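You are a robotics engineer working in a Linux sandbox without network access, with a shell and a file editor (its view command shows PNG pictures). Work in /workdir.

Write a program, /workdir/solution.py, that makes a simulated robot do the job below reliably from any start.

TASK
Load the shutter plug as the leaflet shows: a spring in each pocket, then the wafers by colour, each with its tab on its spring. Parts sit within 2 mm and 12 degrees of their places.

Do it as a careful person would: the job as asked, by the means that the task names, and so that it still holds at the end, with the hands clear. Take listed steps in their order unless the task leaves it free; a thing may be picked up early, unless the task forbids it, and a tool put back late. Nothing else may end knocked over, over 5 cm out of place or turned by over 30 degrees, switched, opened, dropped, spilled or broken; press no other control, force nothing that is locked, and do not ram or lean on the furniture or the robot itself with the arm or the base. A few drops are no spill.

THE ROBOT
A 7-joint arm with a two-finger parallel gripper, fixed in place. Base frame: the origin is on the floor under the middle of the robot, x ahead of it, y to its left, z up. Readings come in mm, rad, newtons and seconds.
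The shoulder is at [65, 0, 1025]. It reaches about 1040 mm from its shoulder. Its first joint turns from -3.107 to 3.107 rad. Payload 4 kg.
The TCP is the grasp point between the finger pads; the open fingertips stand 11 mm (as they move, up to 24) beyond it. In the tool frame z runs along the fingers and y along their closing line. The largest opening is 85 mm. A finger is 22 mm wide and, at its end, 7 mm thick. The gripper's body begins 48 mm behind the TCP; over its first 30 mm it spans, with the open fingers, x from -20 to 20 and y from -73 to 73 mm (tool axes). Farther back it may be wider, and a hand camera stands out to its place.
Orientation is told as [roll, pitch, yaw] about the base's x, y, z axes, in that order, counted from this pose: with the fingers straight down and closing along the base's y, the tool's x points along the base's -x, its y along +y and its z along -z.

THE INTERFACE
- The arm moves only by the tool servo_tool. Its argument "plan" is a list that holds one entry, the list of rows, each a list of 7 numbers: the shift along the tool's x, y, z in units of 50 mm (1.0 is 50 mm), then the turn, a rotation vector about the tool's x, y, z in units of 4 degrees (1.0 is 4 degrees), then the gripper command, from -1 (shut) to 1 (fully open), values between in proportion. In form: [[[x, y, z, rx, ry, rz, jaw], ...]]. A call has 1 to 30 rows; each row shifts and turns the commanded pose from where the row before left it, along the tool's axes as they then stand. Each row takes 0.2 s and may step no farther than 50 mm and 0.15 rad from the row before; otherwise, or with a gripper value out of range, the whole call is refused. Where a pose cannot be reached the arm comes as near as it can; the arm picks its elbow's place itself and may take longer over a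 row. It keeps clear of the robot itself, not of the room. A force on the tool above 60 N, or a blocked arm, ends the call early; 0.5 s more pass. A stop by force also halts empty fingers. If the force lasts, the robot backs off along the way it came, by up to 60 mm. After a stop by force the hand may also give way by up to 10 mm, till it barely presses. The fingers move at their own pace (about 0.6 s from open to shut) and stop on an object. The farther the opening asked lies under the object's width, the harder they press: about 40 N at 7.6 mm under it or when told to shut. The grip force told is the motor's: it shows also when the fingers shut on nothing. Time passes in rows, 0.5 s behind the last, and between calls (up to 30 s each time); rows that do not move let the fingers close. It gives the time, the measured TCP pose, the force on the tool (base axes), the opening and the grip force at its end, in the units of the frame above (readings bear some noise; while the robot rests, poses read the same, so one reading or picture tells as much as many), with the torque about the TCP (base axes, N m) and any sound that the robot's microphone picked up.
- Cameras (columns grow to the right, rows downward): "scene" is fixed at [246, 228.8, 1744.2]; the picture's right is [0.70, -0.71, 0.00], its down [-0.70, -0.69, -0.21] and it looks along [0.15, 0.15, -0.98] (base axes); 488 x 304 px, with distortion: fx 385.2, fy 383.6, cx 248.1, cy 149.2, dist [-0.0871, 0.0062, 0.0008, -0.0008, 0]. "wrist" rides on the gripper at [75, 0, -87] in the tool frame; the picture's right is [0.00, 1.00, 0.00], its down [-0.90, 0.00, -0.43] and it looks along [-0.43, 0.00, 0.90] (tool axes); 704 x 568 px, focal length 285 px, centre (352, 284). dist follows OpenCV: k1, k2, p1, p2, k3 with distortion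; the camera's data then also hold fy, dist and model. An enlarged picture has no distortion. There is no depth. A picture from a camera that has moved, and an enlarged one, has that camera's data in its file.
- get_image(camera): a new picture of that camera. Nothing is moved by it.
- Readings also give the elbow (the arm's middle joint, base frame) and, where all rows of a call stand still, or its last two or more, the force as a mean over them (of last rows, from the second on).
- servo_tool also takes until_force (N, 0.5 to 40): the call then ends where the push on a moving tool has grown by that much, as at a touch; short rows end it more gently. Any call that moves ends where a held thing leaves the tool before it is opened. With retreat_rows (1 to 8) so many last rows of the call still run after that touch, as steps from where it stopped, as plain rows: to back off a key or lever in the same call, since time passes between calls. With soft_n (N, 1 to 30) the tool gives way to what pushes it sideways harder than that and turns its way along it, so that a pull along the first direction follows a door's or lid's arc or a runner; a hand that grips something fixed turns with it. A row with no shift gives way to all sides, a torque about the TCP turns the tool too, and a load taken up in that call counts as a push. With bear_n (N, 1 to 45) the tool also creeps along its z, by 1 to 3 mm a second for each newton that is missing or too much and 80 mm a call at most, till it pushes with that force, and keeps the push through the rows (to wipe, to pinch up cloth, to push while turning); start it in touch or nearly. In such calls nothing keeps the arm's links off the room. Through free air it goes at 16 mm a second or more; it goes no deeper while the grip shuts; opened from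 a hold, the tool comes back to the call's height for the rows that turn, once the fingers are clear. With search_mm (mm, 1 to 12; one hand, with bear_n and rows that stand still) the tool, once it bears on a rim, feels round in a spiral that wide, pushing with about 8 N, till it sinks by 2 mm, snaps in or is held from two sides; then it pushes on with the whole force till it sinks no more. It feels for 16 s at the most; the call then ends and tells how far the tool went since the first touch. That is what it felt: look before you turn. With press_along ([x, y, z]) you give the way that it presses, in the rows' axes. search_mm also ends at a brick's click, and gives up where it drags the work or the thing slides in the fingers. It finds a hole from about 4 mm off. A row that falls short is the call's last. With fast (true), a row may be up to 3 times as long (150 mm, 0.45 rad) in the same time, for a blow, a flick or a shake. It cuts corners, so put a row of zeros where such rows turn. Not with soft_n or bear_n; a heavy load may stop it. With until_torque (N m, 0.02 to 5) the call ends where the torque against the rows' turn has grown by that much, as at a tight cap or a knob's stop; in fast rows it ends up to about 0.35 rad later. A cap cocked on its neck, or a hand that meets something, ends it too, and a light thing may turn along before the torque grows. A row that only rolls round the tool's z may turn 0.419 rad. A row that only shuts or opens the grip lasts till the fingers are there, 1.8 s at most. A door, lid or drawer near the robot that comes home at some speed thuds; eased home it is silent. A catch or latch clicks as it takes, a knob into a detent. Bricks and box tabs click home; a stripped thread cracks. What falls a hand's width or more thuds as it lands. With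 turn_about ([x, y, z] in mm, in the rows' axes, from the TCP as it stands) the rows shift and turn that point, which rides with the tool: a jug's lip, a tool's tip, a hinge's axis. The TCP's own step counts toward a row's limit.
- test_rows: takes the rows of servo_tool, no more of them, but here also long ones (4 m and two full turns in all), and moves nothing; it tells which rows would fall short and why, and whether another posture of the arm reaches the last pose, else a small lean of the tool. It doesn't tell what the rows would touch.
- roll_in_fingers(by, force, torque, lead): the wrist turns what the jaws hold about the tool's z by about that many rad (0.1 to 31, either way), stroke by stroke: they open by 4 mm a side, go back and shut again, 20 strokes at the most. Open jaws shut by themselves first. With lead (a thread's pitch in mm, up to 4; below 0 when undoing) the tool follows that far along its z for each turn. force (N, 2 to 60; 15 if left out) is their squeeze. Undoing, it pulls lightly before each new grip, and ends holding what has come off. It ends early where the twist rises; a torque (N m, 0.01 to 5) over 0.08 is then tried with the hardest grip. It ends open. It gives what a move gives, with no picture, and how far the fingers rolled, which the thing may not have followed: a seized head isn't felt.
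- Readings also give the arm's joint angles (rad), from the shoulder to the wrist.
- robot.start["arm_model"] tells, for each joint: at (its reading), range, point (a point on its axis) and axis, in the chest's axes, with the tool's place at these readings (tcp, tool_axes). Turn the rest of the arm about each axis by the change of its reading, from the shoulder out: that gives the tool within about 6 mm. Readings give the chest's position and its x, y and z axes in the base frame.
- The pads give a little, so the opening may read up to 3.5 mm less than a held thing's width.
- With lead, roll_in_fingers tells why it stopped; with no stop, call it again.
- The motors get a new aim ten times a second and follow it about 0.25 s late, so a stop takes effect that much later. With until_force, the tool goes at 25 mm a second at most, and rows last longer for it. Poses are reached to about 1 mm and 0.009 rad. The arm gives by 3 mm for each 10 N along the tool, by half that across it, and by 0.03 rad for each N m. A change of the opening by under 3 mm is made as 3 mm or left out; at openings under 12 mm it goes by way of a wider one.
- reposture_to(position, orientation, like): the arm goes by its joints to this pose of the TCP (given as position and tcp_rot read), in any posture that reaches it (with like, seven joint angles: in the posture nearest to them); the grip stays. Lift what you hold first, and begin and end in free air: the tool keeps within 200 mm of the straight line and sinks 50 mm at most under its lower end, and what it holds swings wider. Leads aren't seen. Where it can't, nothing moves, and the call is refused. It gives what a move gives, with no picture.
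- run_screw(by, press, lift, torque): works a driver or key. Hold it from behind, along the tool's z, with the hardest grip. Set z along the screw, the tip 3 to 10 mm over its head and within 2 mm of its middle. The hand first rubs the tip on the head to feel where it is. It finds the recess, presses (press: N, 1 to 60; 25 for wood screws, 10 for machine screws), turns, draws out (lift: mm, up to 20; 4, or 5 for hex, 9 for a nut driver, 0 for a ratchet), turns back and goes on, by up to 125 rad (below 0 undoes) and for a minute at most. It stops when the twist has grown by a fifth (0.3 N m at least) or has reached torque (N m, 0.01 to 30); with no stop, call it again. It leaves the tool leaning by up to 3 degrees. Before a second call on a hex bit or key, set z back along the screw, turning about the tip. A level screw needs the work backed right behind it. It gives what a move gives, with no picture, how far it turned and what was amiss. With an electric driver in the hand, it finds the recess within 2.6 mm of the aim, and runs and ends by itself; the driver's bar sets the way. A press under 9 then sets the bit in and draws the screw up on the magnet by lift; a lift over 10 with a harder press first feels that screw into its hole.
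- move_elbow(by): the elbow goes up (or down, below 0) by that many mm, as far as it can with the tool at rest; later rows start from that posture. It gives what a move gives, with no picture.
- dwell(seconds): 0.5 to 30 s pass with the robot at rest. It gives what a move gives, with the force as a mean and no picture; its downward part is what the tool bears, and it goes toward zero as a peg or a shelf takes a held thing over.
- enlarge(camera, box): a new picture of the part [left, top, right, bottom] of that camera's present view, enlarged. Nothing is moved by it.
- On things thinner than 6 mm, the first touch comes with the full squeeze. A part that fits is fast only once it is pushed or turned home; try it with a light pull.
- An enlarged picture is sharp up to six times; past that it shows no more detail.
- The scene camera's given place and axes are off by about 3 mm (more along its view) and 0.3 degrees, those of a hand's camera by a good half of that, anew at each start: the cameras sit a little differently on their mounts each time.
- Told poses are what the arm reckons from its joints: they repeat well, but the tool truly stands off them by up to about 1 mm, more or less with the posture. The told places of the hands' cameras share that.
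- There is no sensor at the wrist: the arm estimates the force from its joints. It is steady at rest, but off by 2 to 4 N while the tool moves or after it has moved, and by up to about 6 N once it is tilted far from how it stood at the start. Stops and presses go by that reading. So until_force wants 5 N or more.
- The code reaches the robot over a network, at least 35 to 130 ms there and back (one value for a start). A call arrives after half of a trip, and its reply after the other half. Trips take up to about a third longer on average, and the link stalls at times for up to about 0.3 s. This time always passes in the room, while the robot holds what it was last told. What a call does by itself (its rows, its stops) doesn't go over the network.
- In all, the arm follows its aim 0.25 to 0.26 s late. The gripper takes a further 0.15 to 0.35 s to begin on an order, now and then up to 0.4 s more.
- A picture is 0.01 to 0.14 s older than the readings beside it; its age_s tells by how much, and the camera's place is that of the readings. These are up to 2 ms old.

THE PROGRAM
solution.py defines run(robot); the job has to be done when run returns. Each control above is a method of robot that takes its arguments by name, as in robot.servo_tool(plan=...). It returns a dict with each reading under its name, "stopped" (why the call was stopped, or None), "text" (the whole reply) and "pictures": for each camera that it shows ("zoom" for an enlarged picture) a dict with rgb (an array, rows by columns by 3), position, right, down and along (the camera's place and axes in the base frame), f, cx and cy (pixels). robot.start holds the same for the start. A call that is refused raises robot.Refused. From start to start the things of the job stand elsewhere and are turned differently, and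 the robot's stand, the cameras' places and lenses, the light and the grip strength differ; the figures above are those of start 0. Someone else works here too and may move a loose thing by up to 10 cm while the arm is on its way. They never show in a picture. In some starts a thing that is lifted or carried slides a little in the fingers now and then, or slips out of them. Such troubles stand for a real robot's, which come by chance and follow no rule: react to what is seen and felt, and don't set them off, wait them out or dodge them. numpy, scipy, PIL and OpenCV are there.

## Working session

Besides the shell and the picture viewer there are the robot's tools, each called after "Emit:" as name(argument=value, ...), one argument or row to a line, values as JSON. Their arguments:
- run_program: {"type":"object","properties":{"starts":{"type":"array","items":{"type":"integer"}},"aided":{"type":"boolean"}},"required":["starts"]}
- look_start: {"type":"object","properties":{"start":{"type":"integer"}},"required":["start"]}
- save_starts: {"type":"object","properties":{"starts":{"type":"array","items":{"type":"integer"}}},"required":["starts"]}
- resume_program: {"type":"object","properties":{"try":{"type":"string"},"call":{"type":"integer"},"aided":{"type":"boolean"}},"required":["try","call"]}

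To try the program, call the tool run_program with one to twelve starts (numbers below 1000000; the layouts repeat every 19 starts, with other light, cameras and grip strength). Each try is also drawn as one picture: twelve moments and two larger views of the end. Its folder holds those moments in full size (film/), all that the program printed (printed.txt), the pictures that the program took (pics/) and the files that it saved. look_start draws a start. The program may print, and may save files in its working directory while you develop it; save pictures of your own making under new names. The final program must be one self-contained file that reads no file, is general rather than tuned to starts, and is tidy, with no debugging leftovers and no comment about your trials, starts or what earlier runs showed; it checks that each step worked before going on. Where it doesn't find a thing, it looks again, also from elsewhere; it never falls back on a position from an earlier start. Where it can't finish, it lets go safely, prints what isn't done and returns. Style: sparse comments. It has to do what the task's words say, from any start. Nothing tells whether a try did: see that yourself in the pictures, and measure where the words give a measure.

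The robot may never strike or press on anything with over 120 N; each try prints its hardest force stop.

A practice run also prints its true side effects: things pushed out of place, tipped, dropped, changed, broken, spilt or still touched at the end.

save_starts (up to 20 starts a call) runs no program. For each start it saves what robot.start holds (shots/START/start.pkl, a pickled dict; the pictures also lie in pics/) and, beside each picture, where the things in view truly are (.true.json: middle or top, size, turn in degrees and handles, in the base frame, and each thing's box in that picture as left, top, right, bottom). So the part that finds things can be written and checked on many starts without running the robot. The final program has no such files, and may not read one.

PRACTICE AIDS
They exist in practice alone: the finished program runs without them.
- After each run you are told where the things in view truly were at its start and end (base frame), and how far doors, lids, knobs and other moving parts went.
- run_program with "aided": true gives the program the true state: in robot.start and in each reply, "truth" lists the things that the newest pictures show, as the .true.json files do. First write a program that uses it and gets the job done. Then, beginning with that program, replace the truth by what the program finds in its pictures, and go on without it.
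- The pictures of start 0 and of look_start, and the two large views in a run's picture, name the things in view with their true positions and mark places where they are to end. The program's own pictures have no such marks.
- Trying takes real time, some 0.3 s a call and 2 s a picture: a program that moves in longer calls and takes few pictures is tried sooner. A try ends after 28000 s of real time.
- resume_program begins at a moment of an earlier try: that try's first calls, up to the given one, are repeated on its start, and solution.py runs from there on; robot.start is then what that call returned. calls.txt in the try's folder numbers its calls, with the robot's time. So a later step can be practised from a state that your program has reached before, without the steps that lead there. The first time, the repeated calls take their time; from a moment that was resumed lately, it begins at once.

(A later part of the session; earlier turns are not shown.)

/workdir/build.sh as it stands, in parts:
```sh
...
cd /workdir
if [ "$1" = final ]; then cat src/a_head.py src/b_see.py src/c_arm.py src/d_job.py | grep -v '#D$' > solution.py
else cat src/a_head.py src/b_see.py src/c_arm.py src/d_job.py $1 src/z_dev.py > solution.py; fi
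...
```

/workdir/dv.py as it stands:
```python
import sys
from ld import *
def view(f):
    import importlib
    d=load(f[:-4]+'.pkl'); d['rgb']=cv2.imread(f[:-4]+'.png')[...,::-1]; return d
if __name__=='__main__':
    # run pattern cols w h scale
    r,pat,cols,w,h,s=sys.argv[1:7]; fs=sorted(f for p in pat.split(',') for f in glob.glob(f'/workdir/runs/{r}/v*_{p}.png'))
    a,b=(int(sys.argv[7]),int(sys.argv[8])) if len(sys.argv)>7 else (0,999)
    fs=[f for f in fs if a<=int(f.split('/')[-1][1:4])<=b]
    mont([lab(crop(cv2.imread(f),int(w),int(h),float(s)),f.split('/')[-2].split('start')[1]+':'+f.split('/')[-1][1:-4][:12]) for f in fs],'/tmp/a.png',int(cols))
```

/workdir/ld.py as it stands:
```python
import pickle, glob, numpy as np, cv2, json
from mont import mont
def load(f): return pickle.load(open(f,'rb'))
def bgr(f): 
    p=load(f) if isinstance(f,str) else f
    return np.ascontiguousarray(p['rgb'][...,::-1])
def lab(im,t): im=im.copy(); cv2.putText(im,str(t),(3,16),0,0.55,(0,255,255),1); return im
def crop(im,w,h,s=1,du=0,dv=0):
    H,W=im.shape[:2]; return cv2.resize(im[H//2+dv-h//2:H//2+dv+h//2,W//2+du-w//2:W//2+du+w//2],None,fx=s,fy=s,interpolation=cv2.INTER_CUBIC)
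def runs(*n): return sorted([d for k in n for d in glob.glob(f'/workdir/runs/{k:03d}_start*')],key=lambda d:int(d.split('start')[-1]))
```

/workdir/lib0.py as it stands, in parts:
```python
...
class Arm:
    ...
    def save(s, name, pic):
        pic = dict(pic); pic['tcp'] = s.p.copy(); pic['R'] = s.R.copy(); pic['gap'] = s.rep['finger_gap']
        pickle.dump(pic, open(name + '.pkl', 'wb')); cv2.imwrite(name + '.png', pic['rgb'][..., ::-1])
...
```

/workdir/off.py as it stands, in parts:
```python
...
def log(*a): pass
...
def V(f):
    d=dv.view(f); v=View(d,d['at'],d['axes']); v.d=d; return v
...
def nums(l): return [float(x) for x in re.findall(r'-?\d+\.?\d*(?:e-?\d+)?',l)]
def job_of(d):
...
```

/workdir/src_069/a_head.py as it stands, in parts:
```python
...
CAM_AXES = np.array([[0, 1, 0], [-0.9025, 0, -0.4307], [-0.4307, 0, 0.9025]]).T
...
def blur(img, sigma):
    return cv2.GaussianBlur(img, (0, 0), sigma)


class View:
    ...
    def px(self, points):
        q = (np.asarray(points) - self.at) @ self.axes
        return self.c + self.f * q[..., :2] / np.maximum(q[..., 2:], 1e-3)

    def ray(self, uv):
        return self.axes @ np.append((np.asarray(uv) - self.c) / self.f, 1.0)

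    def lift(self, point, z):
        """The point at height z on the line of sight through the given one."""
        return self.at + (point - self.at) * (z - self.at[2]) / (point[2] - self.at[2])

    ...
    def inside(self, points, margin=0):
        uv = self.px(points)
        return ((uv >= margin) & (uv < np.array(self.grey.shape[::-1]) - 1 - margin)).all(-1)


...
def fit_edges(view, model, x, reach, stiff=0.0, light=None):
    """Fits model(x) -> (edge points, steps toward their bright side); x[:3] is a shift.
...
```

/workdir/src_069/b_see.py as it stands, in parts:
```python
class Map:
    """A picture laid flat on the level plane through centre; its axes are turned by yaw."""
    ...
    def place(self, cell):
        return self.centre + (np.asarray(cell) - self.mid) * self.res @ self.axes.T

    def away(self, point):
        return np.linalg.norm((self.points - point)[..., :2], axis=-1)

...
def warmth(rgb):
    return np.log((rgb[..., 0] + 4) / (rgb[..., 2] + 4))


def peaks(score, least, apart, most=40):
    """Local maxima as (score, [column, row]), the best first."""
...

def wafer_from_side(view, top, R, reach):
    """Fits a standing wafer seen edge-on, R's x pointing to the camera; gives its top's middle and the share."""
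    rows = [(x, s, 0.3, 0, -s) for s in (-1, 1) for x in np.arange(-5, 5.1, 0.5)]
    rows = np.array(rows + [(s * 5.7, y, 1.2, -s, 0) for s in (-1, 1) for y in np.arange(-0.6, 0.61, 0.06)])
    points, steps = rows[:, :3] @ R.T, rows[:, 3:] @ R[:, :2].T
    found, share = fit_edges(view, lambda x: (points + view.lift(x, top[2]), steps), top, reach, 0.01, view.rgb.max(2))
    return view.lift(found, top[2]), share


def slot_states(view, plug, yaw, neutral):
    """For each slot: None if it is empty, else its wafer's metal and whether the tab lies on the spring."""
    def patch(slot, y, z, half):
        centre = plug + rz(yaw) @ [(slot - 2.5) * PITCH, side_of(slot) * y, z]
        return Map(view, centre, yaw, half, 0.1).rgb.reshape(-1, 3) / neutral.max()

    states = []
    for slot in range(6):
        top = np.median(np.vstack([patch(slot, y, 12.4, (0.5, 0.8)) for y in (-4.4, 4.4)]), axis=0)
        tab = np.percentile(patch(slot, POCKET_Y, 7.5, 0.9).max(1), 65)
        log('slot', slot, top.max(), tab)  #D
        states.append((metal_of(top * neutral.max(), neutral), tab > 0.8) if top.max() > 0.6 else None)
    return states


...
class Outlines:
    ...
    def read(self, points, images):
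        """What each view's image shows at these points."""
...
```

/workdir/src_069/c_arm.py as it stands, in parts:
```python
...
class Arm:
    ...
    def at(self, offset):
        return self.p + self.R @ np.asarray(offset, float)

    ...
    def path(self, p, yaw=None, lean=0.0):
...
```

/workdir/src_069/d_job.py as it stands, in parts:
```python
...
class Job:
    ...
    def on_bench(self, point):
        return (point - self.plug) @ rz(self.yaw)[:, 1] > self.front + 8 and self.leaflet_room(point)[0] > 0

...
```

View /tmp/m.png

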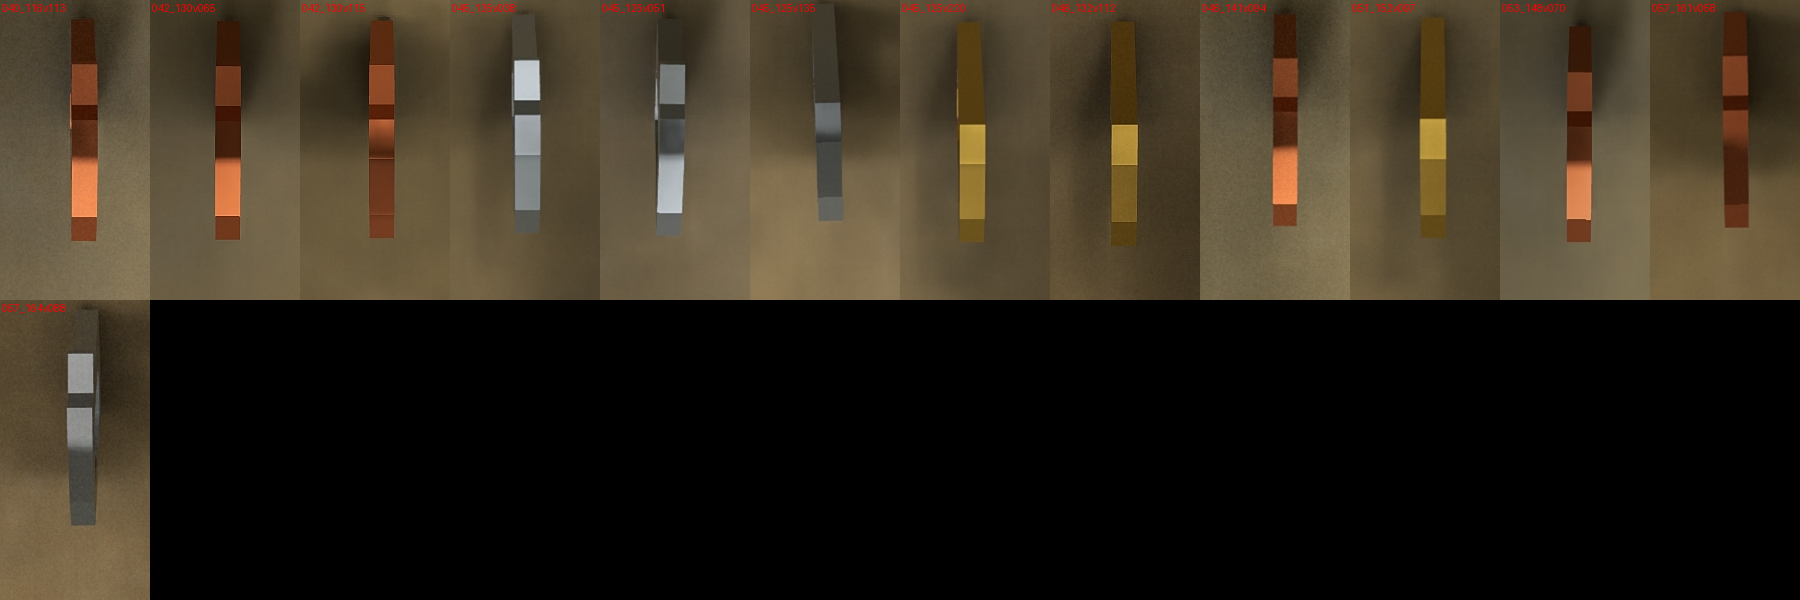

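```bash
cd /workdir && cat > /tmp/lp.py <<'EOF'
import sys; sys.path.insert(0,'/workdir')
from off import *
def side(view, top, R, reach, light):
    rows = [(x, s, 0.3, 0, -s) for s in (-1, 1) for x in np.arange(-5, 5.1, 0.5)]
    rows = np.array(rows + [(s * 5.7, y, 1.2, -s, 0) for s in (-1, 1) for y in np.arange(-0.6, 0.61, 0.06)])
    points, steps = rows[:, :3] @ R.T, rows[:, 3:] @ R[:, :2].T
    found, share = fit_edges(view, lambda x: (points + view.lift(x, top[2]), steps), top, reach, 0.01, light)
    return view.lift(found, top[2]), share, points
ims=[]
for f in sorted(glob.glob('/workdir/runs/*/v*_lpre.png')):
    L=open(os.path.dirname(f)+'/log.txt').read().split('\n'); name=os.path.basename(f)[:-4]
    k=[i for i,l in enumerate(L) if name in l][0]; top=np.array(nums(L[k+1]))
    v=V(f); R=v.axes@CAM_AXES.T
    w=warmth(blur(v.rgb,1.0)); hue=200*abs(w-np.median(w[:400,250:450])).clip(0,0.4)
    out=[]
    for light in (v.rgb.max(2),hue):
        s,sh,pts=side(v,top,R,45,light); out.append(((s-top)@R,round(sh,2)))
    print(f[14:],out)
    im=v.rgb.astype(np.uint8).copy()
    for u in v.px(pts+s): im[int(round(u[1])),int(round(u[0]))]=(0,255,0)
    ims.append(np.vstack([im[94:394,292:412],np.dstack([(3*hue[94:394,292:412]).clip(0,255).astype(np.uint8)]*3)]))
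cv2.imwrite('/tmp/m.png',np.hstack(ims)[...,::-1])
EOF
python3 /tmp/lp.py
python3 - <<'EOF'
import glob,re,collections
C=collections.Counter()
for f in sorted(glob.glob('/workdir/runs/0[4-6]*/log.txt')):
    seq=[]
    for l in open(f):
        m=re.match(r'slot (\d) (-?[\d.]+) (-?[\d.]+) \[',l)
        if m:
            if m.group(2)=='0' and m.group(3)=='0': seq=[]
            seq.append([('+' if int(m.group(1))%2==0 else '-'),m.group(2),m.group(3)])
        elif l.startswith('blocked at') and seq:
            seq[-1].append(re.findall(r'-?\d+\.?\d*',l)[-1])
        elif l.startswith('release') and seq:
            if len(seq)>1: print(f[14:28],seq)
            C[len(seq)]+=1; seq=[]
print(C)
EOF
```

```text
040_start116/v113_lpre.png [(array([-2.95,  0.58, -0.01]), 0.54), (array([0.5 , 0.46, 0.  ]), 0.5)]
042_start130/v065_lpre.png [(array([-3.09,  0.11,  0.01]), 0.46), (array([ 0.45,  0.16, -0.  ]), 0.48)]
042_start130/v115_lpre.png [(array([0.34, 0.23, 0.  ]), 0.76), (array([0.42, 0.42, 0.  ]), 0.49)]
045_start125/v038_lpre.png [(array([ 3.62,  0.02, -0.02]), 0.69), (array([ 1.42,  0.05, -0.01]), 0.5)]
045_start125/v051_lpre.png [(array([-2.96, -0.55,  0.01]), 0.5), (array([ 0.45, -0.51, -0.  ]), 0.77)]
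045_start125/v135_lpre.png [(array([-3.11, -1.97,  0.  ]), 0.38), (array([ 1.94,  0.01, -0.  ]), 0.8)]
045_start125/v220_lpre.png [(array([ 0.18, -0.31, -0.  ]), 1.0), (array([ 0.15, -0.49, -0.  ]), 0.45)]
046_start132/v112_lpre.png [(array([ 2.14, -0.23,  0.  ]), 0.73), (array([-0.27, -0.12,  0.  ]), 0.5)]
046_start141/v094_lpre.png [(array([-2.13,  0.35, -0.01]), 0.49), (array([1.27, 0.43, 0.01]), 0.42)]
051_start152/v097_lpre.png [(array([ 2.82,  0.2 , -0.01]), 0.75), (array([ 0.48,  0.39, -0.  ]), 0.5)]
053_start148/v070_lpre.png [(array([-3.43,  0.14,  0.  ]), 0.49), (array([-0.05,  0.15, -0.  ]), 0.4)]
057_start161/v058_lpre.png [(array([-4.39,  2.88,  0.01]), 0.35), (array([ 1.36,  0.84, -0.  ]), 0.62)]
057_start164/v088_lpre.png [(array([ 1.24,  2.71, -0.01]), 0.38), (array([ 1.96,  0.49, -0.  ]), 0.51)]
040_start112/l [['+', '0', '0', '5.51'], ['+', '0.6', '0']]
040_start115/l [['+', '0', '0', '4.91'], ['+', '0.6', '0']]
040_start115/l [['+', '0', '0', '5.38'], ['+', '0.6', '0']]
040_start115/l [['-', '0', '0', '4.62'], ['-', '0.6', '0', '3.91'], ['-', '-0.6', '0']]
040_start115/l [['+', '0', '0', '5.58'], ['+', '0.6', '0']]
040_start116/l [['+', '0', '0', '5.4'], ['+', '0.6', '0']]
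040_start116/l [['+', '0', '0', '5.6'], ['+', '0.6', '0', '6.09'], ['+', '-0.6', '0', '3.7'], ['+', '0', '0.5', '3.69'], ['+', '0', '-0.5', '10.5'], ['+', '1.2', '0']]
040_start116/l [['+', '0', '0', '5.04'], ['+', '0.6', '0', '10.43'], ['+', '-0.6', '0', '5.54'], ['+', '0', '0.5']]
040_start116/l [['-', '0', '0', '6.08'], ['-', '0.6', '0', '4.79'], ['-', '-0.6', '0']]
040_start118/l [['+', '0', '0', '5.21'], ['+', '0.6', '0']]
040_start119/l [['+', '0', '0', '4.9'], ['+', '0.6', '0', '11.4'], ['+', '-0.6', '0', '11.4'], ['+', '0', '0.5', '11.39'], ['+', '0', '-0.5']]
040_start119/l [['-', '0', '0', '3.91'], ['-', '0.6', '0']]
040_start119/l [['+', '0', '0', '4.88'], ['+', '0.6', '0']]
041_start117/l [['-', '0', '0', '8.01'], ['-', '0.6', '0']]
042_start120/l [['+', '0', '0', '10.11'], ['+', '0.6', '0']]
042_start120/l [['-', '0', '0', '10.99'], ['-', '0.6', '0']]
042_start121/l [['-', '0', '0', '8.2'], ['-', '0.6', '0']]
042_start122/l [['+', '0', '0', '11.11'], ['+', '0.6', '0']]
042_start122/l [['-', '0', '0', '9.49'], ['-', '0.6', '0']]
042_start122/l [['-', '0', '0', '8.17'], ['-', '0.6', '0']]
042_start123/l [['+', '0', '0', '9.52'], ['+', '0.6', '0', '7.93'], ['+', '-0.6', '0']]
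042_start124/l [['-', '0', '0', '7.61'], ['-', '0.6', '0']]
042_start124/l [['-', '0', '0', '7.81'], ['-', '0.6', '0']]
042_start124/l [['-', '0', '0', '7.51'], ['-', '0.6', '0']]
042_start125/l [['-', '0', '0', '9.43'], ['-', '0.6', '0']]
042_start126/l [['-', '0', '0', '7.88'], ['-', '0.6', '0']]
042_start128/l [['-', '0', '0', '7.92'], ['-', '0.6', '0']]
042_start130/l [['+', '0', '0', '4.76'], ['+', '0.6', '0', '5.66'], ['+', '-0.6', '0', '6.16'], ['+', '0', '0.5', '4.65'], ['+', '0', '-0.5']]
042_start130/l [['-', '0', '0', '7.91'], ['-', '0.6', '0']]
042_start131/l [['-', '0', '0', '10.48'], ['-', '0.6', '0']]
042_start131/l [['-', '0', '0', '10.39'], ['-', '0.6', '0']]
045_start125/l [['-', '0', '0', '9.98'], ['-', '0.6', '0']]
046_start132/l [['-', '0', '0', '9.63'], ['-', '0.6', '0', '4.04'], ['-', '-0.6', '0', '7.84'], ['-', '0', '0.5']]
046_start133/l [['-', '0', '0', '8.16'], ['-', '0.6', '0']]
046_start138/l [['+', '0', '0', '10.09'], ['+', '0.6', '0']]
046_start138/l [['-', '0', '0', '7.89'], ['-', '0.6', '0']]
046_start139/l [['+', '0', '0', '8.09'], ['+', '0.6', '0']]
051_start144/l [['-', '0', '0', '9.72'], ['-', '0.6', '0']]
051_start145/l [['-', '0', '0', '4.57'], ['-', '0.6', '0']]
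051_start146/l [['-', '0', '0', '8.07'], ['-', '0.6', '0']]
051_start147/l [['+', '0', '0', '10.29'], ['+', '0.6', '0']]
051_start147/l [['-', '0', '0', '11.'], ['-', '0.6', '0']]
051_start153/l [['+', '0', '0', '10.82'], ['+', '0.6', '0']]
057_start155/l [['-', '0', '0', '7.52'], ['-', '0.6', '0']]
057_start156/l [['-', '0', '0', '7.9'], ['-', '0.6', '0']]
057_start159/l [['-', '0', '0', '8.1'], ['-', '0.6', '0']]
057_start159/l [['-', '0', '0', '7.91'], ['-', '0.6', '0']]
057_start160/l [['-', '0', '0', '7.81'], ['-', '0.6', '0']]
057_start160/l [['-', '0', '0', '8.1'], ['-', '0.6', '0']]
057_start161/l [['+', '0', '0', '6.1'], ['+', '0.6', '0']]
057_start164/l [['+', '0', '0', '6.23'], ['+', '0.6', '0']]
057_start165/l [['+', '0', '0', '10.01'], ['+', '0.6', '0']]
057_start166/l [['-', '0', '0', '7.93'], ['-', '0.6', '0']]
Counter({1: 266, 2: 45, 3: 3, 4: 2, 5: 2, 6: 1})
```

View /tmp/m.png

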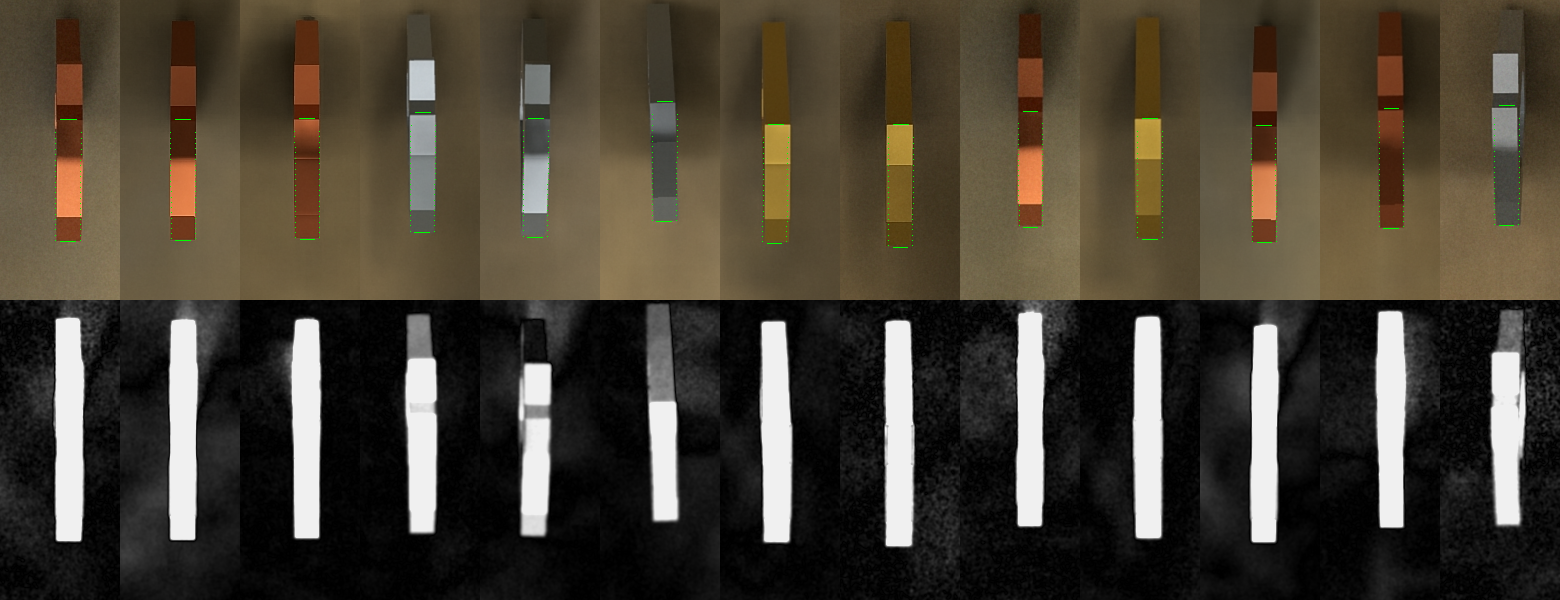

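```bash
cd /workdir && python3 - <<'EOF'
import re
p='src/b_see.py'; s=open(p).read()
old=s[s.index('def wafer_from_side'):s.index('def slot_states')]
new='''def wafer_from_side(view, top, R, on_wood):
    """Fits a standing wafer seen edge-on, R's x pointing to the camera; gives its top's middle and the share.

    It stands out from the rack by its brightness and from the bench by its hue.
    """
    rows = [(x, s, 0.3, 0, -s) for s in (-1, 1) for x in np.arange(-5, 5.1, 0.5)]
    rows = np.array(rows + [(s * 5.7, y, 1.2, -s, 0) for s in (-1, 1) for y in np.arange(-0.6, 0.61, 0.06)])
    points, steps = rows[:, :3] @ R.T, rows[:, 3:] @ R[:, :2].T
    hue = abs(warmth(blur(view.rgb, 1)) - np.median(warmth(Map(view, top, 0, 8, 0.2).rgb)))
    light = 200 * np.exp(hue) if on_wood else view.rgb.max(2)
    found, share = fit_edges(view, lambda x: (points + view.lift(x, top[2]), steps), top, 45, 0.01, light)
    return view.lift(found, top[2]), share


'''
s=s.replace(old,new); open(p,'w').write(s)
EOF
cat > /tmp/lp.py <<'EOF'
import sys; sys.path.insert(0,'/workdir')
from off import *
for f in sorted(glob.glob('/workdir/runs/*/v*_lpre.png')):
    L=open(os.path.dirname(f)+'/log.txt').read().split('\n'); name=os.path.basename(f)[:-4]
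    k=[i for i,l in enumerate(L) if name in l][0]; top=np.array(nums(L[k+1]))
    fits=[nums(l) for l in L[:k] if l.startswith('fit')][-2:]; bench=np.mean(fits,0)[2]-36
    v=V(f); R=v.axes@CAM_AXES.T
    t=np.append(top[:2],bench+22)
    s,sh=wafer_from_side(v,t,R,True)
    print(f[14:],round(top[2]-bench,1),(s-t)@R,round(sh,2))
EOF
python3 /tmp/lp.py
cat > /tmp/spots.py <<'EOF'
import sys; sys.path.insert(0,'/workdir')
from off import *
from multiprocessing import Pool
def one(d):
    out=[]
    try: j=job_of(d)
    except Exception as e: return out,0
    n=0
    for f in sorted(glob.glob(d+'/v*_tile.png'))[:30]:
        view=V(f); bench=j.bench
        middle = view.lift(view.at + view.ray(np.array(view.grey.shape[::-1]) / 2), bench + 8)
        flat = Map(view, middle, 0, 0.68 * (view.at[2] - bench) * 704 / view.f[0], 0.33)
        paper=j.wood.paper(flat)
        if paper.mean()<0.002: continue
        n+=1
        for sign,apart in ((glints,10),(patches,16)):
            score=sign(flat,j.wood)*view.inside(flat.points,8)
            for k,(sc,cell) in enumerate(peaks(score,1,apart/flat.res,80)):
                spot=flat.place(cell); sh=paper[(flat.away(spot)<35)&flat.seen].mean()
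                if sh>=0.08 and j.on_bench(spot):
                    u,v=view.px(spot).astype(int); im=np.pad(view.rgb,((60,60),(60,60),(0,0)))[v:v+120,u:u+120].astype(np.uint8)
                    out.append((f[14:],sign.__name__,k,round(sc,2),round(sh,2),round(flat.away(spot)[paper].min(),1),round(j.leaflet_room(spot)[0],1),im))
    return out,n
if __name__=='__main__':
    ds=[d for d in sorted(glob.glob('/workdir/runs/0[4-6]*_start*')) if os.path.exists(d+'/log.txt')]
    with Pool(os.cpu_count()) as p: r=p.map(one,ds)
    out=sum((x[0] for x in r),[]); print(len(ds),sum(x[1] for x in r),len(out))
    import pickle; pickle.dump(out,open('/tmp/spots.pkl','wb'))
    for o in out[:80]: print(o[:-1])
EOF
time python3 /tmp/spots.py
```

```text
040_start116/v113_lpre.png 21.6 [1.93 0.54 0.  ] 0.67
042_start130/v065_lpre.png 22.0 [ 1.66  0.14 -0.01] 0.64
042_start130/v115_lpre.png 22.6 [1.35 0.36 0.  ] 0.73
045_start125/v038_lpre.png 22.5 [ 1.07  0.09 -0.01] 0.81
045_start125/v051_lpre.png 23.0 [-0.12 -0.48  0.  ] 0.77
045_start125/v135_lpre.png 23.3 [ 1.22  0.01 -0.  ] 0.86
045_start125/v220_lpre.png 21.8 [ 0.55 -0.32 -0.  ] 0.62
046_start132/v112_lpre.png 21.6 [ 0.23 -0.25  0.  ] 0.76
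046_start141/v094_lpre.png 22.6 [2.21 0.4  0.01] 0.62
051_start152/v097_lpre.png 22.4 [ 0.52  0.26 -0.  ] 0.86
053_start148/v070_lpre.png 22.0 [ 1.24  0.19 -0.  ] 0.63
057_start161/v058_lpre.png 22.5 [ 2.24  0.81 -0.  ] 0.71
057_start164/v088_lpre.png 22.8 [ 1.51  0.44 -0.  ] 0.8
146 20 13
('042_start121/v007_tile.png', 'patches', 6, 2.49, 0.09, 24.3, 19.6)
('046_start140/v007_tile.png', 'patches', 2, 4.84, 0.16, 7.0, 2.0)
('046_start140/v007_tile.png', 'patches', 6, 3.51, 0.1, 23.2, 18.1)
('051_start137/v036_tile.png', 'glints', 5, 3.5, 0.33, 6.4, 2.0)
('051_start137/v036_tile.png', 'patches', 15, 1.15, 0.33, 6.8, 1.9)
('051_start137/v051_tile.png', 'glints', 5, 4.94, 0.31, 7.1, 2.7)
('051_start137/v051_tile.png', 'patches', 10, 1.43, 0.31, 7.5, 2.4)
('051_start137/v059_tile.png', 'glints', 28, 1.97, 0.37, 6.6, 0.7)
('051_start137/v059_tile.png', 'patches', 19, 1.17, 0.18, 2.5, 0.2)
('057_start159/v007_tile.png', 'patches', 6, 3.29, 0.1, 23.2, 19.6)
('066_start102/v006_tile.png', 'patches', 5, 3.53, 0.1, 23.1, 18.1)
('067_start102/v006_tile.png', 'patches', 6, 3.4, 0.1, 23.2, 18.3)
('068_start121/v006_tile.png', 'patches', 7, 2.43, 0.09, 24.1, 19.4)
numpy/_core/fromnumeric.py:3860: RuntimeWarning: Mean of empty slice.
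  return _methods._mean(a, axis=axis, dtype=dtype,
numpy/_core/_methods.py:144: RuntimeWarning: invalid value encountered in scalar divide
  ret = ret.dtype.type(ret / rcount)
numpy/_core/fromnumeric.py:3860: RuntimeWarning: Mean of empty slice.
  return _methods._mean(a, axis=axis, dtype=dtype,
numpy/_core/_methods.py:144: RuntimeWarning: invalid value encountered in scalar divide
  ret = ret.dtype.type(ret / rcount)

real	2m1.302s
user	3m25.453s
sys	0m6.546s
```

```bash
cd /workdir && cat > /tmp/lp.py <<'EOF'
import sys; sys.path.insert(0,'/workdir')
from off import *
rows = [(x, s, 0.3, 0, -s) for s in (-1, 1) for x in np.arange(-5, 5.1, 0.5)]
rows = np.array(rows + [(s * 5.7, y, 1.2, -s, 0) for s in (-1, 1) for y in np.arange(-0.6, 0.61, 0.06)])
ims=[]
for f in sorted(glob.glob('/workdir/runs/*/v*_lpre.png')):
    L=open(os.path.dirname(f)+'/log.txt').read().split('\n'); name=os.path.basename(f)[:-4]
    k=[i for i,l in enumerate(L) if name in l][0]; top=np.array(nums(L[k+1]))
    fits=[nums(l) for l in L[:k] if l.startswith('fit')][-2:]; bench=np.mean(fits,0)[2]-36
    v=V(f); R=v.axes@CAM_AXES.T
    t=np.append(top[:2],bench+22)
    points, steps = rows[:, :3] @ R.T, rows[:, 3:] @ R[:, :2].T
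    hue = abs(warmth(blur(v.rgb, 1)) - np.median(warmth(Map(v, t, 0, 8, 0.2).rgb)))
    col=[];out=[]
    for light in (200*np.exp(hue),200*np.exp(hue.clip(0,0.5))):
        found, share = fit_edges(v, lambda x: (points + v.lift(x, t[2]), steps), t, 45, 0.01, light); s=v.lift(found,t[2])
        im=v.rgb.astype(np.uint8).copy()
        for u in v.px(points+s): im[int(round(u[1])),int(round(u[0]))]=(0,255,0)
        col.append(im[154:364,292:412]); out+=[(s-t)@R,round(share,2)]
    print(f[14:],*out); ims.append(np.vstack(col))
import pickle
sp=pickle.load(open('/tmp/spots.pkl','rb'))
cv2.imwrite('/tmp/m.png',np.vstack([np.hstack(ims),np.hstack([o[-1] for o in sp])])[...,::-1])
EOF
python3 /tmp/lp.py
```

```text
040_start116/v113_lpre.png [1.93 0.54 0.  ] 0.67 [0.78 0.52 0.  ] 0.55
042_start130/v065_lpre.png [ 1.66  0.14 -0.01] 0.64 [ 0.49  0.15 -0.  ] 0.61
042_start130/v115_lpre.png [1.35 0.36 0.  ] 0.73 [0.16 0.35 0.  ] 0.74
045_start125/v038_lpre.png [ 1.07  0.09 -0.01] 0.81 [ 1.08  0.1  -0.01] 0.8
045_start125/v051_lpre.png [-0.12 -0.48  0.  ] 0.77 [-0.12 -0.48  0.  ] 0.77
045_start125/v135_lpre.png [ 1.22  0.01 -0.  ] 0.86 [ 1.22  0.01 -0.  ] 0.86
045_start125/v220_lpre.png [ 0.55 -0.32 -0.  ] 0.62 [ 0.38 -0.2  -0.  ] 0.51
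046_start132/v112_lpre.png [ 0.23 -0.25  0.  ] 0.76 [ 0.09 -0.28  0.  ] 0.49
046_start141/v094_lpre.png [2.21 0.4  0.01] 0.62 [0.96 0.39 0.  ] 0.51
051_start152/v097_lpre.png [ 0.52  0.26 -0.  ] 0.86 [ 0.34  0.27 -0.  ] 0.58
053_start148/v070_lpre.png [ 1.24  0.19 -0.  ] 0.63 [ 0.    0.17 -0.  ] 0.55
057_start161/v058_lpre.png [ 2.24  0.81 -0.  ] 0.71 [ 1.12  0.84 -0.  ] 0.69
057_start164/v088_lpre.png [ 1.51  0.44 -0.  ] 0.8 [ 1.51  0.44 -0.  ] 0.8
```

View /tmp/m.png

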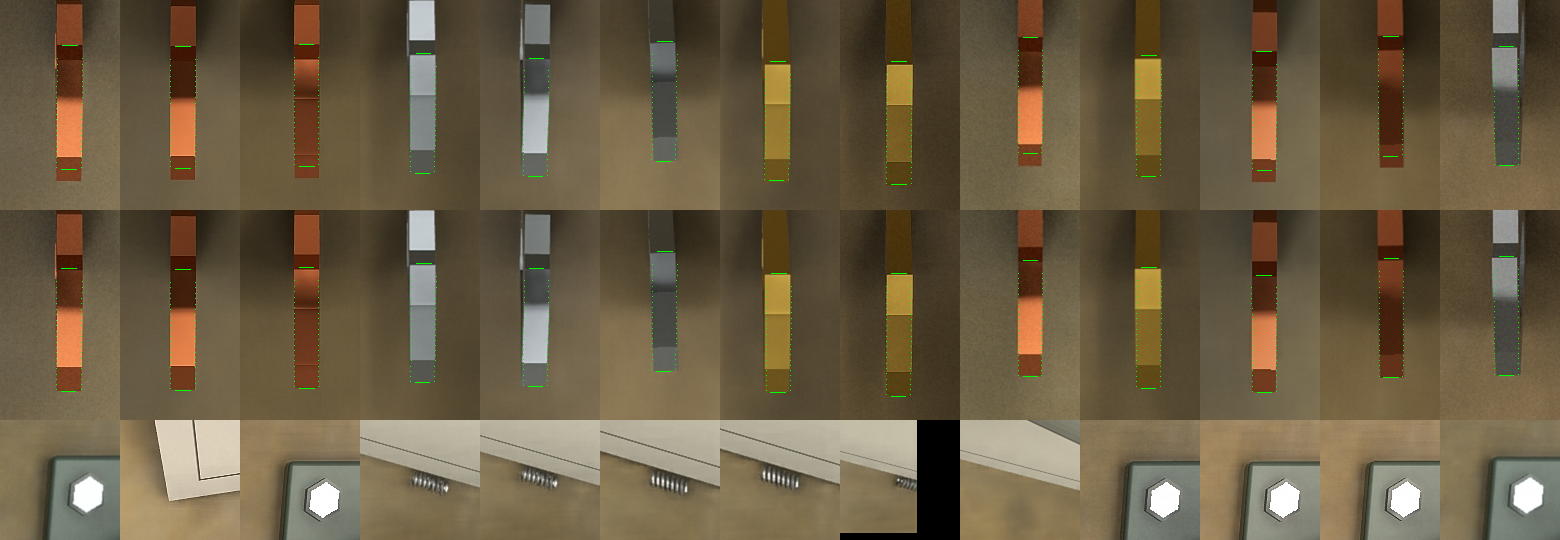

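```bash
cd /workdir && cat runs/051_start137/printed.txt | tail; grep -n "MISSED" runs/051_start137/log.txt | cut -c1-200; wc -l runs/051_start137/calls.txt; grep -n "v03[0-9]" runs/051_start137/log.txt | head; sed -n '/v028/,/v037/p' runs/051_start137/log.txt | cut -c1-160 | head -60; cat src/z_dev.py; cat build.sh; ls src; python3 - <<'EOF'
import pickle,glob
f=sorted(glob.glob('/workdir/shots/*/start.pkl'))[0]
s=pickle.load(open(f,'rb')); print([ (j['range']) for j in s['arm_model']['joints']] if 'joints' in s['arm_model'] else s['arm_model'])
EOF
```

```text
68:MISSED stopped in row 3: the held thing left the tool; the commanded pose is now the measured one [476.7 347.5 815.6] 0.0 [0.377, 0.873, -0.574, 1.445, 0.522, 0.981, 1.278]
150:MISSED something is in the way of the fingers [504.8 381.7 771.3] 18.7 [0.426, 1.023, -0.581, 1.285, 0.592, 1.004, 2.566]
595 runs/051_start137/calls.txt
126:      [v030_sight t=304.2]
132:      [v031_held t=329.3]
139:      [v032_check t=347.9]
143:      [v033_over t=357.3]
145:      [v034_sight t=359.5]
151:      [v035_missed t=374.0]
152:      [v036_tile t=380.2]
158:      [v037_check t=384.8]
162:      [v038_tile t=391.8]
165:      [v039_tile t=394.2]
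      [v028_sblock t=278.7]
slot 1 0.6 [-9.18 -9.23 14.42]
lower 6 0.0 [451.3 349.9 815.1] [-1.9, -0.3, -1.7]
drawn [-9.81 -7.53  8.93]
lower 3 -0.5 [452.3 351.  812.1] [-0.8, -0.5, -1.9]
release [-9.04 -7.67  5.42] [-0.8, -0.5, -1.9]
      [v029_check t=299.1]
slid -0.10000000000000142 [-0.09 -0.48 -0.01] 0.9262295081967213
pockets [ 0.29  0.29  0.31 -0.68  0.2  -0.81] [0.34 0.78 0.58 0.   0.43 0.03] [0.29 0.23 0.33 0.58 0.18 3.02]
stray [13.61 -0.22  4.  ] 45 0.027252404019236565
      [v030_sight t=304.2]
ring [286.07 396.54 750.69] 0.79 coil [283.77 394.32 742.49] 45 0.037
grip 4 -44.93332685075656 0.0
lower 6 -0.5 [290.9 391.3 781.3] [0.5, 1.2, 1.3]
lower 10 -0.5 [291.2 391.2 771.3] [0.1, 0.0, 0.3]
held [ 7.46  0.   30.8 ] 4.1
      [v031_held t=329.3]
follow [ 0.02 -0.2   0.02] 0.7404371584699454
slot 3 0 [ 3.02 -8.91 14.14]
lower 6 -0.1 [459.9 340.8 815.3] [-1.2, 0.1, 0.2]
drawn [ 3.59 -7.21  8.14]
lower 3 -0.1 [461.3 342.2 812.3] [-1.8, 1.3, -1.4]
release [ 3.59 -7.21  5.04] [-1.8, 1.3, -1.4]
      [v032_check t=347.9]
slid 0.29999999999999716 [ 0.23  0.2  -0.1 ] 0.907103825136612
pockets [ 0.29  0.27  0.34  0.23  0.26 -0.82] [0.33 0.81 0.72 0.59 0.4  0.04] [0.36 0.24 0.48 0.29 0.16 3.09]
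stray [13.93  0.52  4.  ] 45 0.02727002464234829
      [v033_over t=357.3]
free [ -40. -116.  -36.] 135.06667314924346
      [v034_sight t=359.5]
ring [512.99 382.69 750.69] -0.07 coil [512.02 385.72 742.49] 120 0.106
flat grip -0.8569572902248614 270 -8.25 22.5
lower 7 1.8 [504.8 381.7 771.3] [-1.7, -0.7, 1.9]
Trying again: something is in the way of the fingers
MISSED something is in the way of the fingers [504.8 381.7 771.3] 18.7 [0.426, 1.023, -0.581, 1.285, 0.592, 1.004, 2.566]
      [v035_missed t=374.0]
      [v036_tile t=380.2]
spot [-21.2  -0.5 -28. ]
spot [ -6.03  -0.29 -28.  ]
spot [  1.65 -18.73 -28.  ]
spot [  8.91  -0.3  -28.  ]
spot [-13.98 -18.95 -28.  ]
      [v037_check t=384.8]


import sys, pickle, traceback, time
_tag = ['v']; _n = [0]
def tag(t, n=1): _tag[:] = [t] * n + ['v']
def log(*a): print(*a)
_zoom, _look, _run = Arm.zoom, Arm.look, run
def _look2(self, *a, **k):
    v = _look(self, *a, **k); _n[0] += 1
    name = _tag.pop(0) if _tag[0] != 'v' else sys._getframe(1).f_code.co_name
    name = f'v{_n[0]:03d}_{name}'
    cv2.imwrite(name + '.png', v.rgb[..., ::-1].astype(np.uint8))
    pickle.dump(dict(f=v.f[0], cx=v.c[0] + .5, cy=v.c[1] + .5, at=v.at, axes=v.axes, p=self.p, R=self.R, mount=self.mount, gap=self.gap), open(name + '.pkl', 'wb'))
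    print(f'      [{name} t={self.reply["t"]}]')
    return v
Arm.look = _look2
_read = Arm.read
def _read2(self, reply, sync=False):
    _read(self, reply, sync)
    if reply['stopped']: print('   STOP', reply['t'], reply['stopped'], reply['position'], reply['finger_gap'])
Arm.read = _read2
def run(robot):
    out = sys.stdout; sys.stdout = open('log.txt', 'w', buffering=1); np.set_printoptions(suppress=True, precision=2, linewidth=200, legacy='1.25')
    t0 = time.time()
    try: _run(robot)
    except Exception: traceback.print_exc(file=sys.stdout); out.write('CRASH\n')
    print('real time', time.time() - t0); sys.stdout = out
#!/bin/bash
cd /workdir
if [ "$1" = final ]; then cat src/a_head.py src/b_see.py src/c_arm.py src/d_job.py | grep -v '#D$' > solution.py
else cat src/a_head.py src/b_see.py src/c_arm.py src/d_job.py $1 src/z_dev.py > solution.py; fi
python3 -m py_compile solution.py && wc -l solution.py
a_head.py
b_see.py
c_arm.py
d_job.py
x_corner.py
x_drop.py
x_end.py
x_grip.py
x_lie.py
x_press.py
x_prop.py
x_rack.py
x_sq.py
x_stand.py
x_stick.py
x_test.py
z_dev.py
{'at': [1.59296, 0.14626, -0.01274, 1.54828, 0.00175, 1.44496, 1.53659], 'range': [[-3.05433, 3.05433], [-2.19911, 2.19911], [-3.05433, 3.05433], [0.03491, 2.53073], [-3.05433, 3.05433], [-2.04204, 2.04204], [-3.05433, 3.05433]], 'point': [[60.0, 0.0, -128.4], [65.4, 0.1, 0.0], [71.1, 30.9, 208.1], [64.0, 61.3, 416.3], [50.4, 267.8, 390.6], [46.5, 372.9, 377.5], [46.3, 373.2, 210.1]], 'axis': [[0.0, 0.0, 1.0], [-0.9998, -0.0222, 0.0], [0.0032, -0.1456, -0.9893], [-0.9994, -0.0348, 0.0019], [0.0348, -0.9918, 0.1233], [-0.9994, -0.035, 0.0001], [0.0002, -0.0023, 1.0]], 'slides': [False, False, False, False, False, False, False], 'tcp': [46.3, 373.6, 68.0], 'tool_axes': [[-1.0, -0.0008, 0.0002], [-0.0008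, 1.0, 0.0023], [-0.0002, 0.0023, -1.0]]}
```

```bash
cd /workdir && tail -4 runs/051_start137/log.txt | cut -c1-200; grep -n "^fit\|^front\|^plug" runs/051_start137/log.txt | head -5; awk '$2>=355 && $2<=386' runs/051_start137/calls.txt | tr '\n' ';'; python3 - <<'EOF'
from PIL import Image
d='/workdir/runs/051_start137/'
W=Image.new('RGB',(1800,484))
for i,n in enumerate(('v034_sight','v035_missed','v036_tile')): W.paste(Image.open(d+n+'.png').resize((600,484)),(600*i,0))
W.save('/tmp/m.png')
EOF
cat src/x_end.py | head -70; python3 - <<'EOF'
import json,glob,numpy as np
seen={}
for f in sorted(glob.glob('/workdir/shots/*/pics/*scene.true.json')):
    n=int(f.split('/')[3]); T=json.load(open(f)); T=T if isinstance(T,list) else T.get('things',T)
    g={t['name']:t for t in T}
    if 'leaflet' in g and 'shutter plug' in g:
        d=np.array(g['leaflet']['centre'])-g['shutter plug']['centre']; a=np.radians(g['leaflet']['yaw'])
        print(n,round(d[0]*np.cos(a)+d[1]*np.sin(a)),round(-d[0]*np.sin(a)+d[1]*np.cos(a)-96.5),g['leaflet']['yaw'],g['shutter plug']['centre'],end=' | ')
EOF
```

```text
      [v121_end t=959.4]
Done: six springs and six wafers are in.
      [v122_missed t=961.1]
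real time 713.0313820838928
5:plug [459.04 351.81 774.28] -44.9870495795055 0.9873015873015873
7:fit (array([459.4 , 354.15, 776.42]), -44.930553968574415, 0.9344262295081968)
9:fit (array([459.51, 354.26, 776.56]), -44.93609973293869, 0.9207650273224044)
11:front -231.0
282:fit (array([459.13, 354.89, 776.4 ]), -44.9151589913617, 0.897196261682243)
196 355.1 s reposture_to;197 357.3 s servo_tool;198 357.4 s get_image;199 359.5 s servo_tool;200 359.6 s enlarge;201 365.1 s servo_tool;202 366.6 s servo_tool;203 368.0 s servo_tool;204 370.8 s servo_tool;205 372.4 s servo_tool;206 374.0 s servo_tool;207 374.1 s enlarge;208 380.2 s servo_tool;209 380.3 s enlarge;210 384.8 s servo_tool;211 384.9 s enlarge;

def work(self):
    a = self.arm
    self.repeat(self.get_bearings)
    spot = self.place(16, -44, -36)
    for rep in range(3):
      for squeeze, press in product((3.5, 7, 12), (0, 2)):
        a.unwind()
        found = self.sight_wafer(np.append(spot[:2], self.bench + 15), 25, CODE)
        if not found:
            self.search_for(patches, 16, TILES); self.survey(spot)
            spot = min(self.spots, key=lambda s: np.linalg.norm(s - spot)); continue
        things, body, turn = found
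        spot = body.mean(0)
        yaw = bearing(turn[:, 1]) + 90
        if abs(wrap(yaw - self.yaw + 90)) > 90: yaw += 180
        depth, tips, width = self.grip_from_above(things, body, yaw, -2 if rep != 1 else 2, False)
        phase = 'grip'
        try:
            self.reach_round(body, tips, width, yaw)
            if press: a.shift(0, 0, press)
            a.grip(22 - squeeze)
            gap, f, cf = a.gap, a.reply['grasp_force'], a.reply['contact_force']
            tag('gripped'); a.look(spot, 118)
            phase = 'lift'
            a.shift(0, 0, -8)
            tag('lifted'); a.look(a.at([0, 0, TIP]), 118)
            phase = 'carry'
            self.set_down(self.place(16, -60, -36), self.held, self.yaw - 90)
            spot = self.place(16, -60, -36)
            log('RESULT', squeeze, press, 'ok', gap, f, cf, depth)
        except Missed as m:
            log('RESULT', squeeze, press, 'lost in', phase, gap, f, cf, depth, str(m)[:30])
            a.read(a.reply, sync=True); a.rise(a.p[2] + 25)
Job.work = work
13 30 128 -48.0 [424.0, 389.0, 776.0] | 137 -73 63 -59.0 [460.0, 354.0, 776.0] | 16 -122 156 -43.0 [460.0, 424.0, 776.0] | 300 -57 78 -48.0 [460.0, 354.0, 776.0] | 307 -109 120 -52.0 [530.0, 354.0, 776.0] | 308 -73 63 -59.0 [460.0, 354.0, 776.0] | 315 -74 136 -53.0 [424.0, 389.0, 776.0] | 317 30 128 -48.0 [424.0, 389.0, 776.0] | 318 -47 136 -43.0 [460.0, 354.0, 776.0] | 319 -57 78 -48.0 [460.0, 354.0, 776.0] | 327 -73 63 -59.0 [460.0, 354.0, 776.0] | 335 -110 104 -47.0 [530.0, 354.0, 776.0] | 336 30 128 -48.0 [424.0, 389.0, 776.0] | 346 -73 63 -59.0 [460.0, 354.0, 776.0] | 355 30 128 -48.0 [424.0, 389.0, 776.0] | 357 -57 78 -48.0 [460.0, 354.0, 776.0] | 
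```

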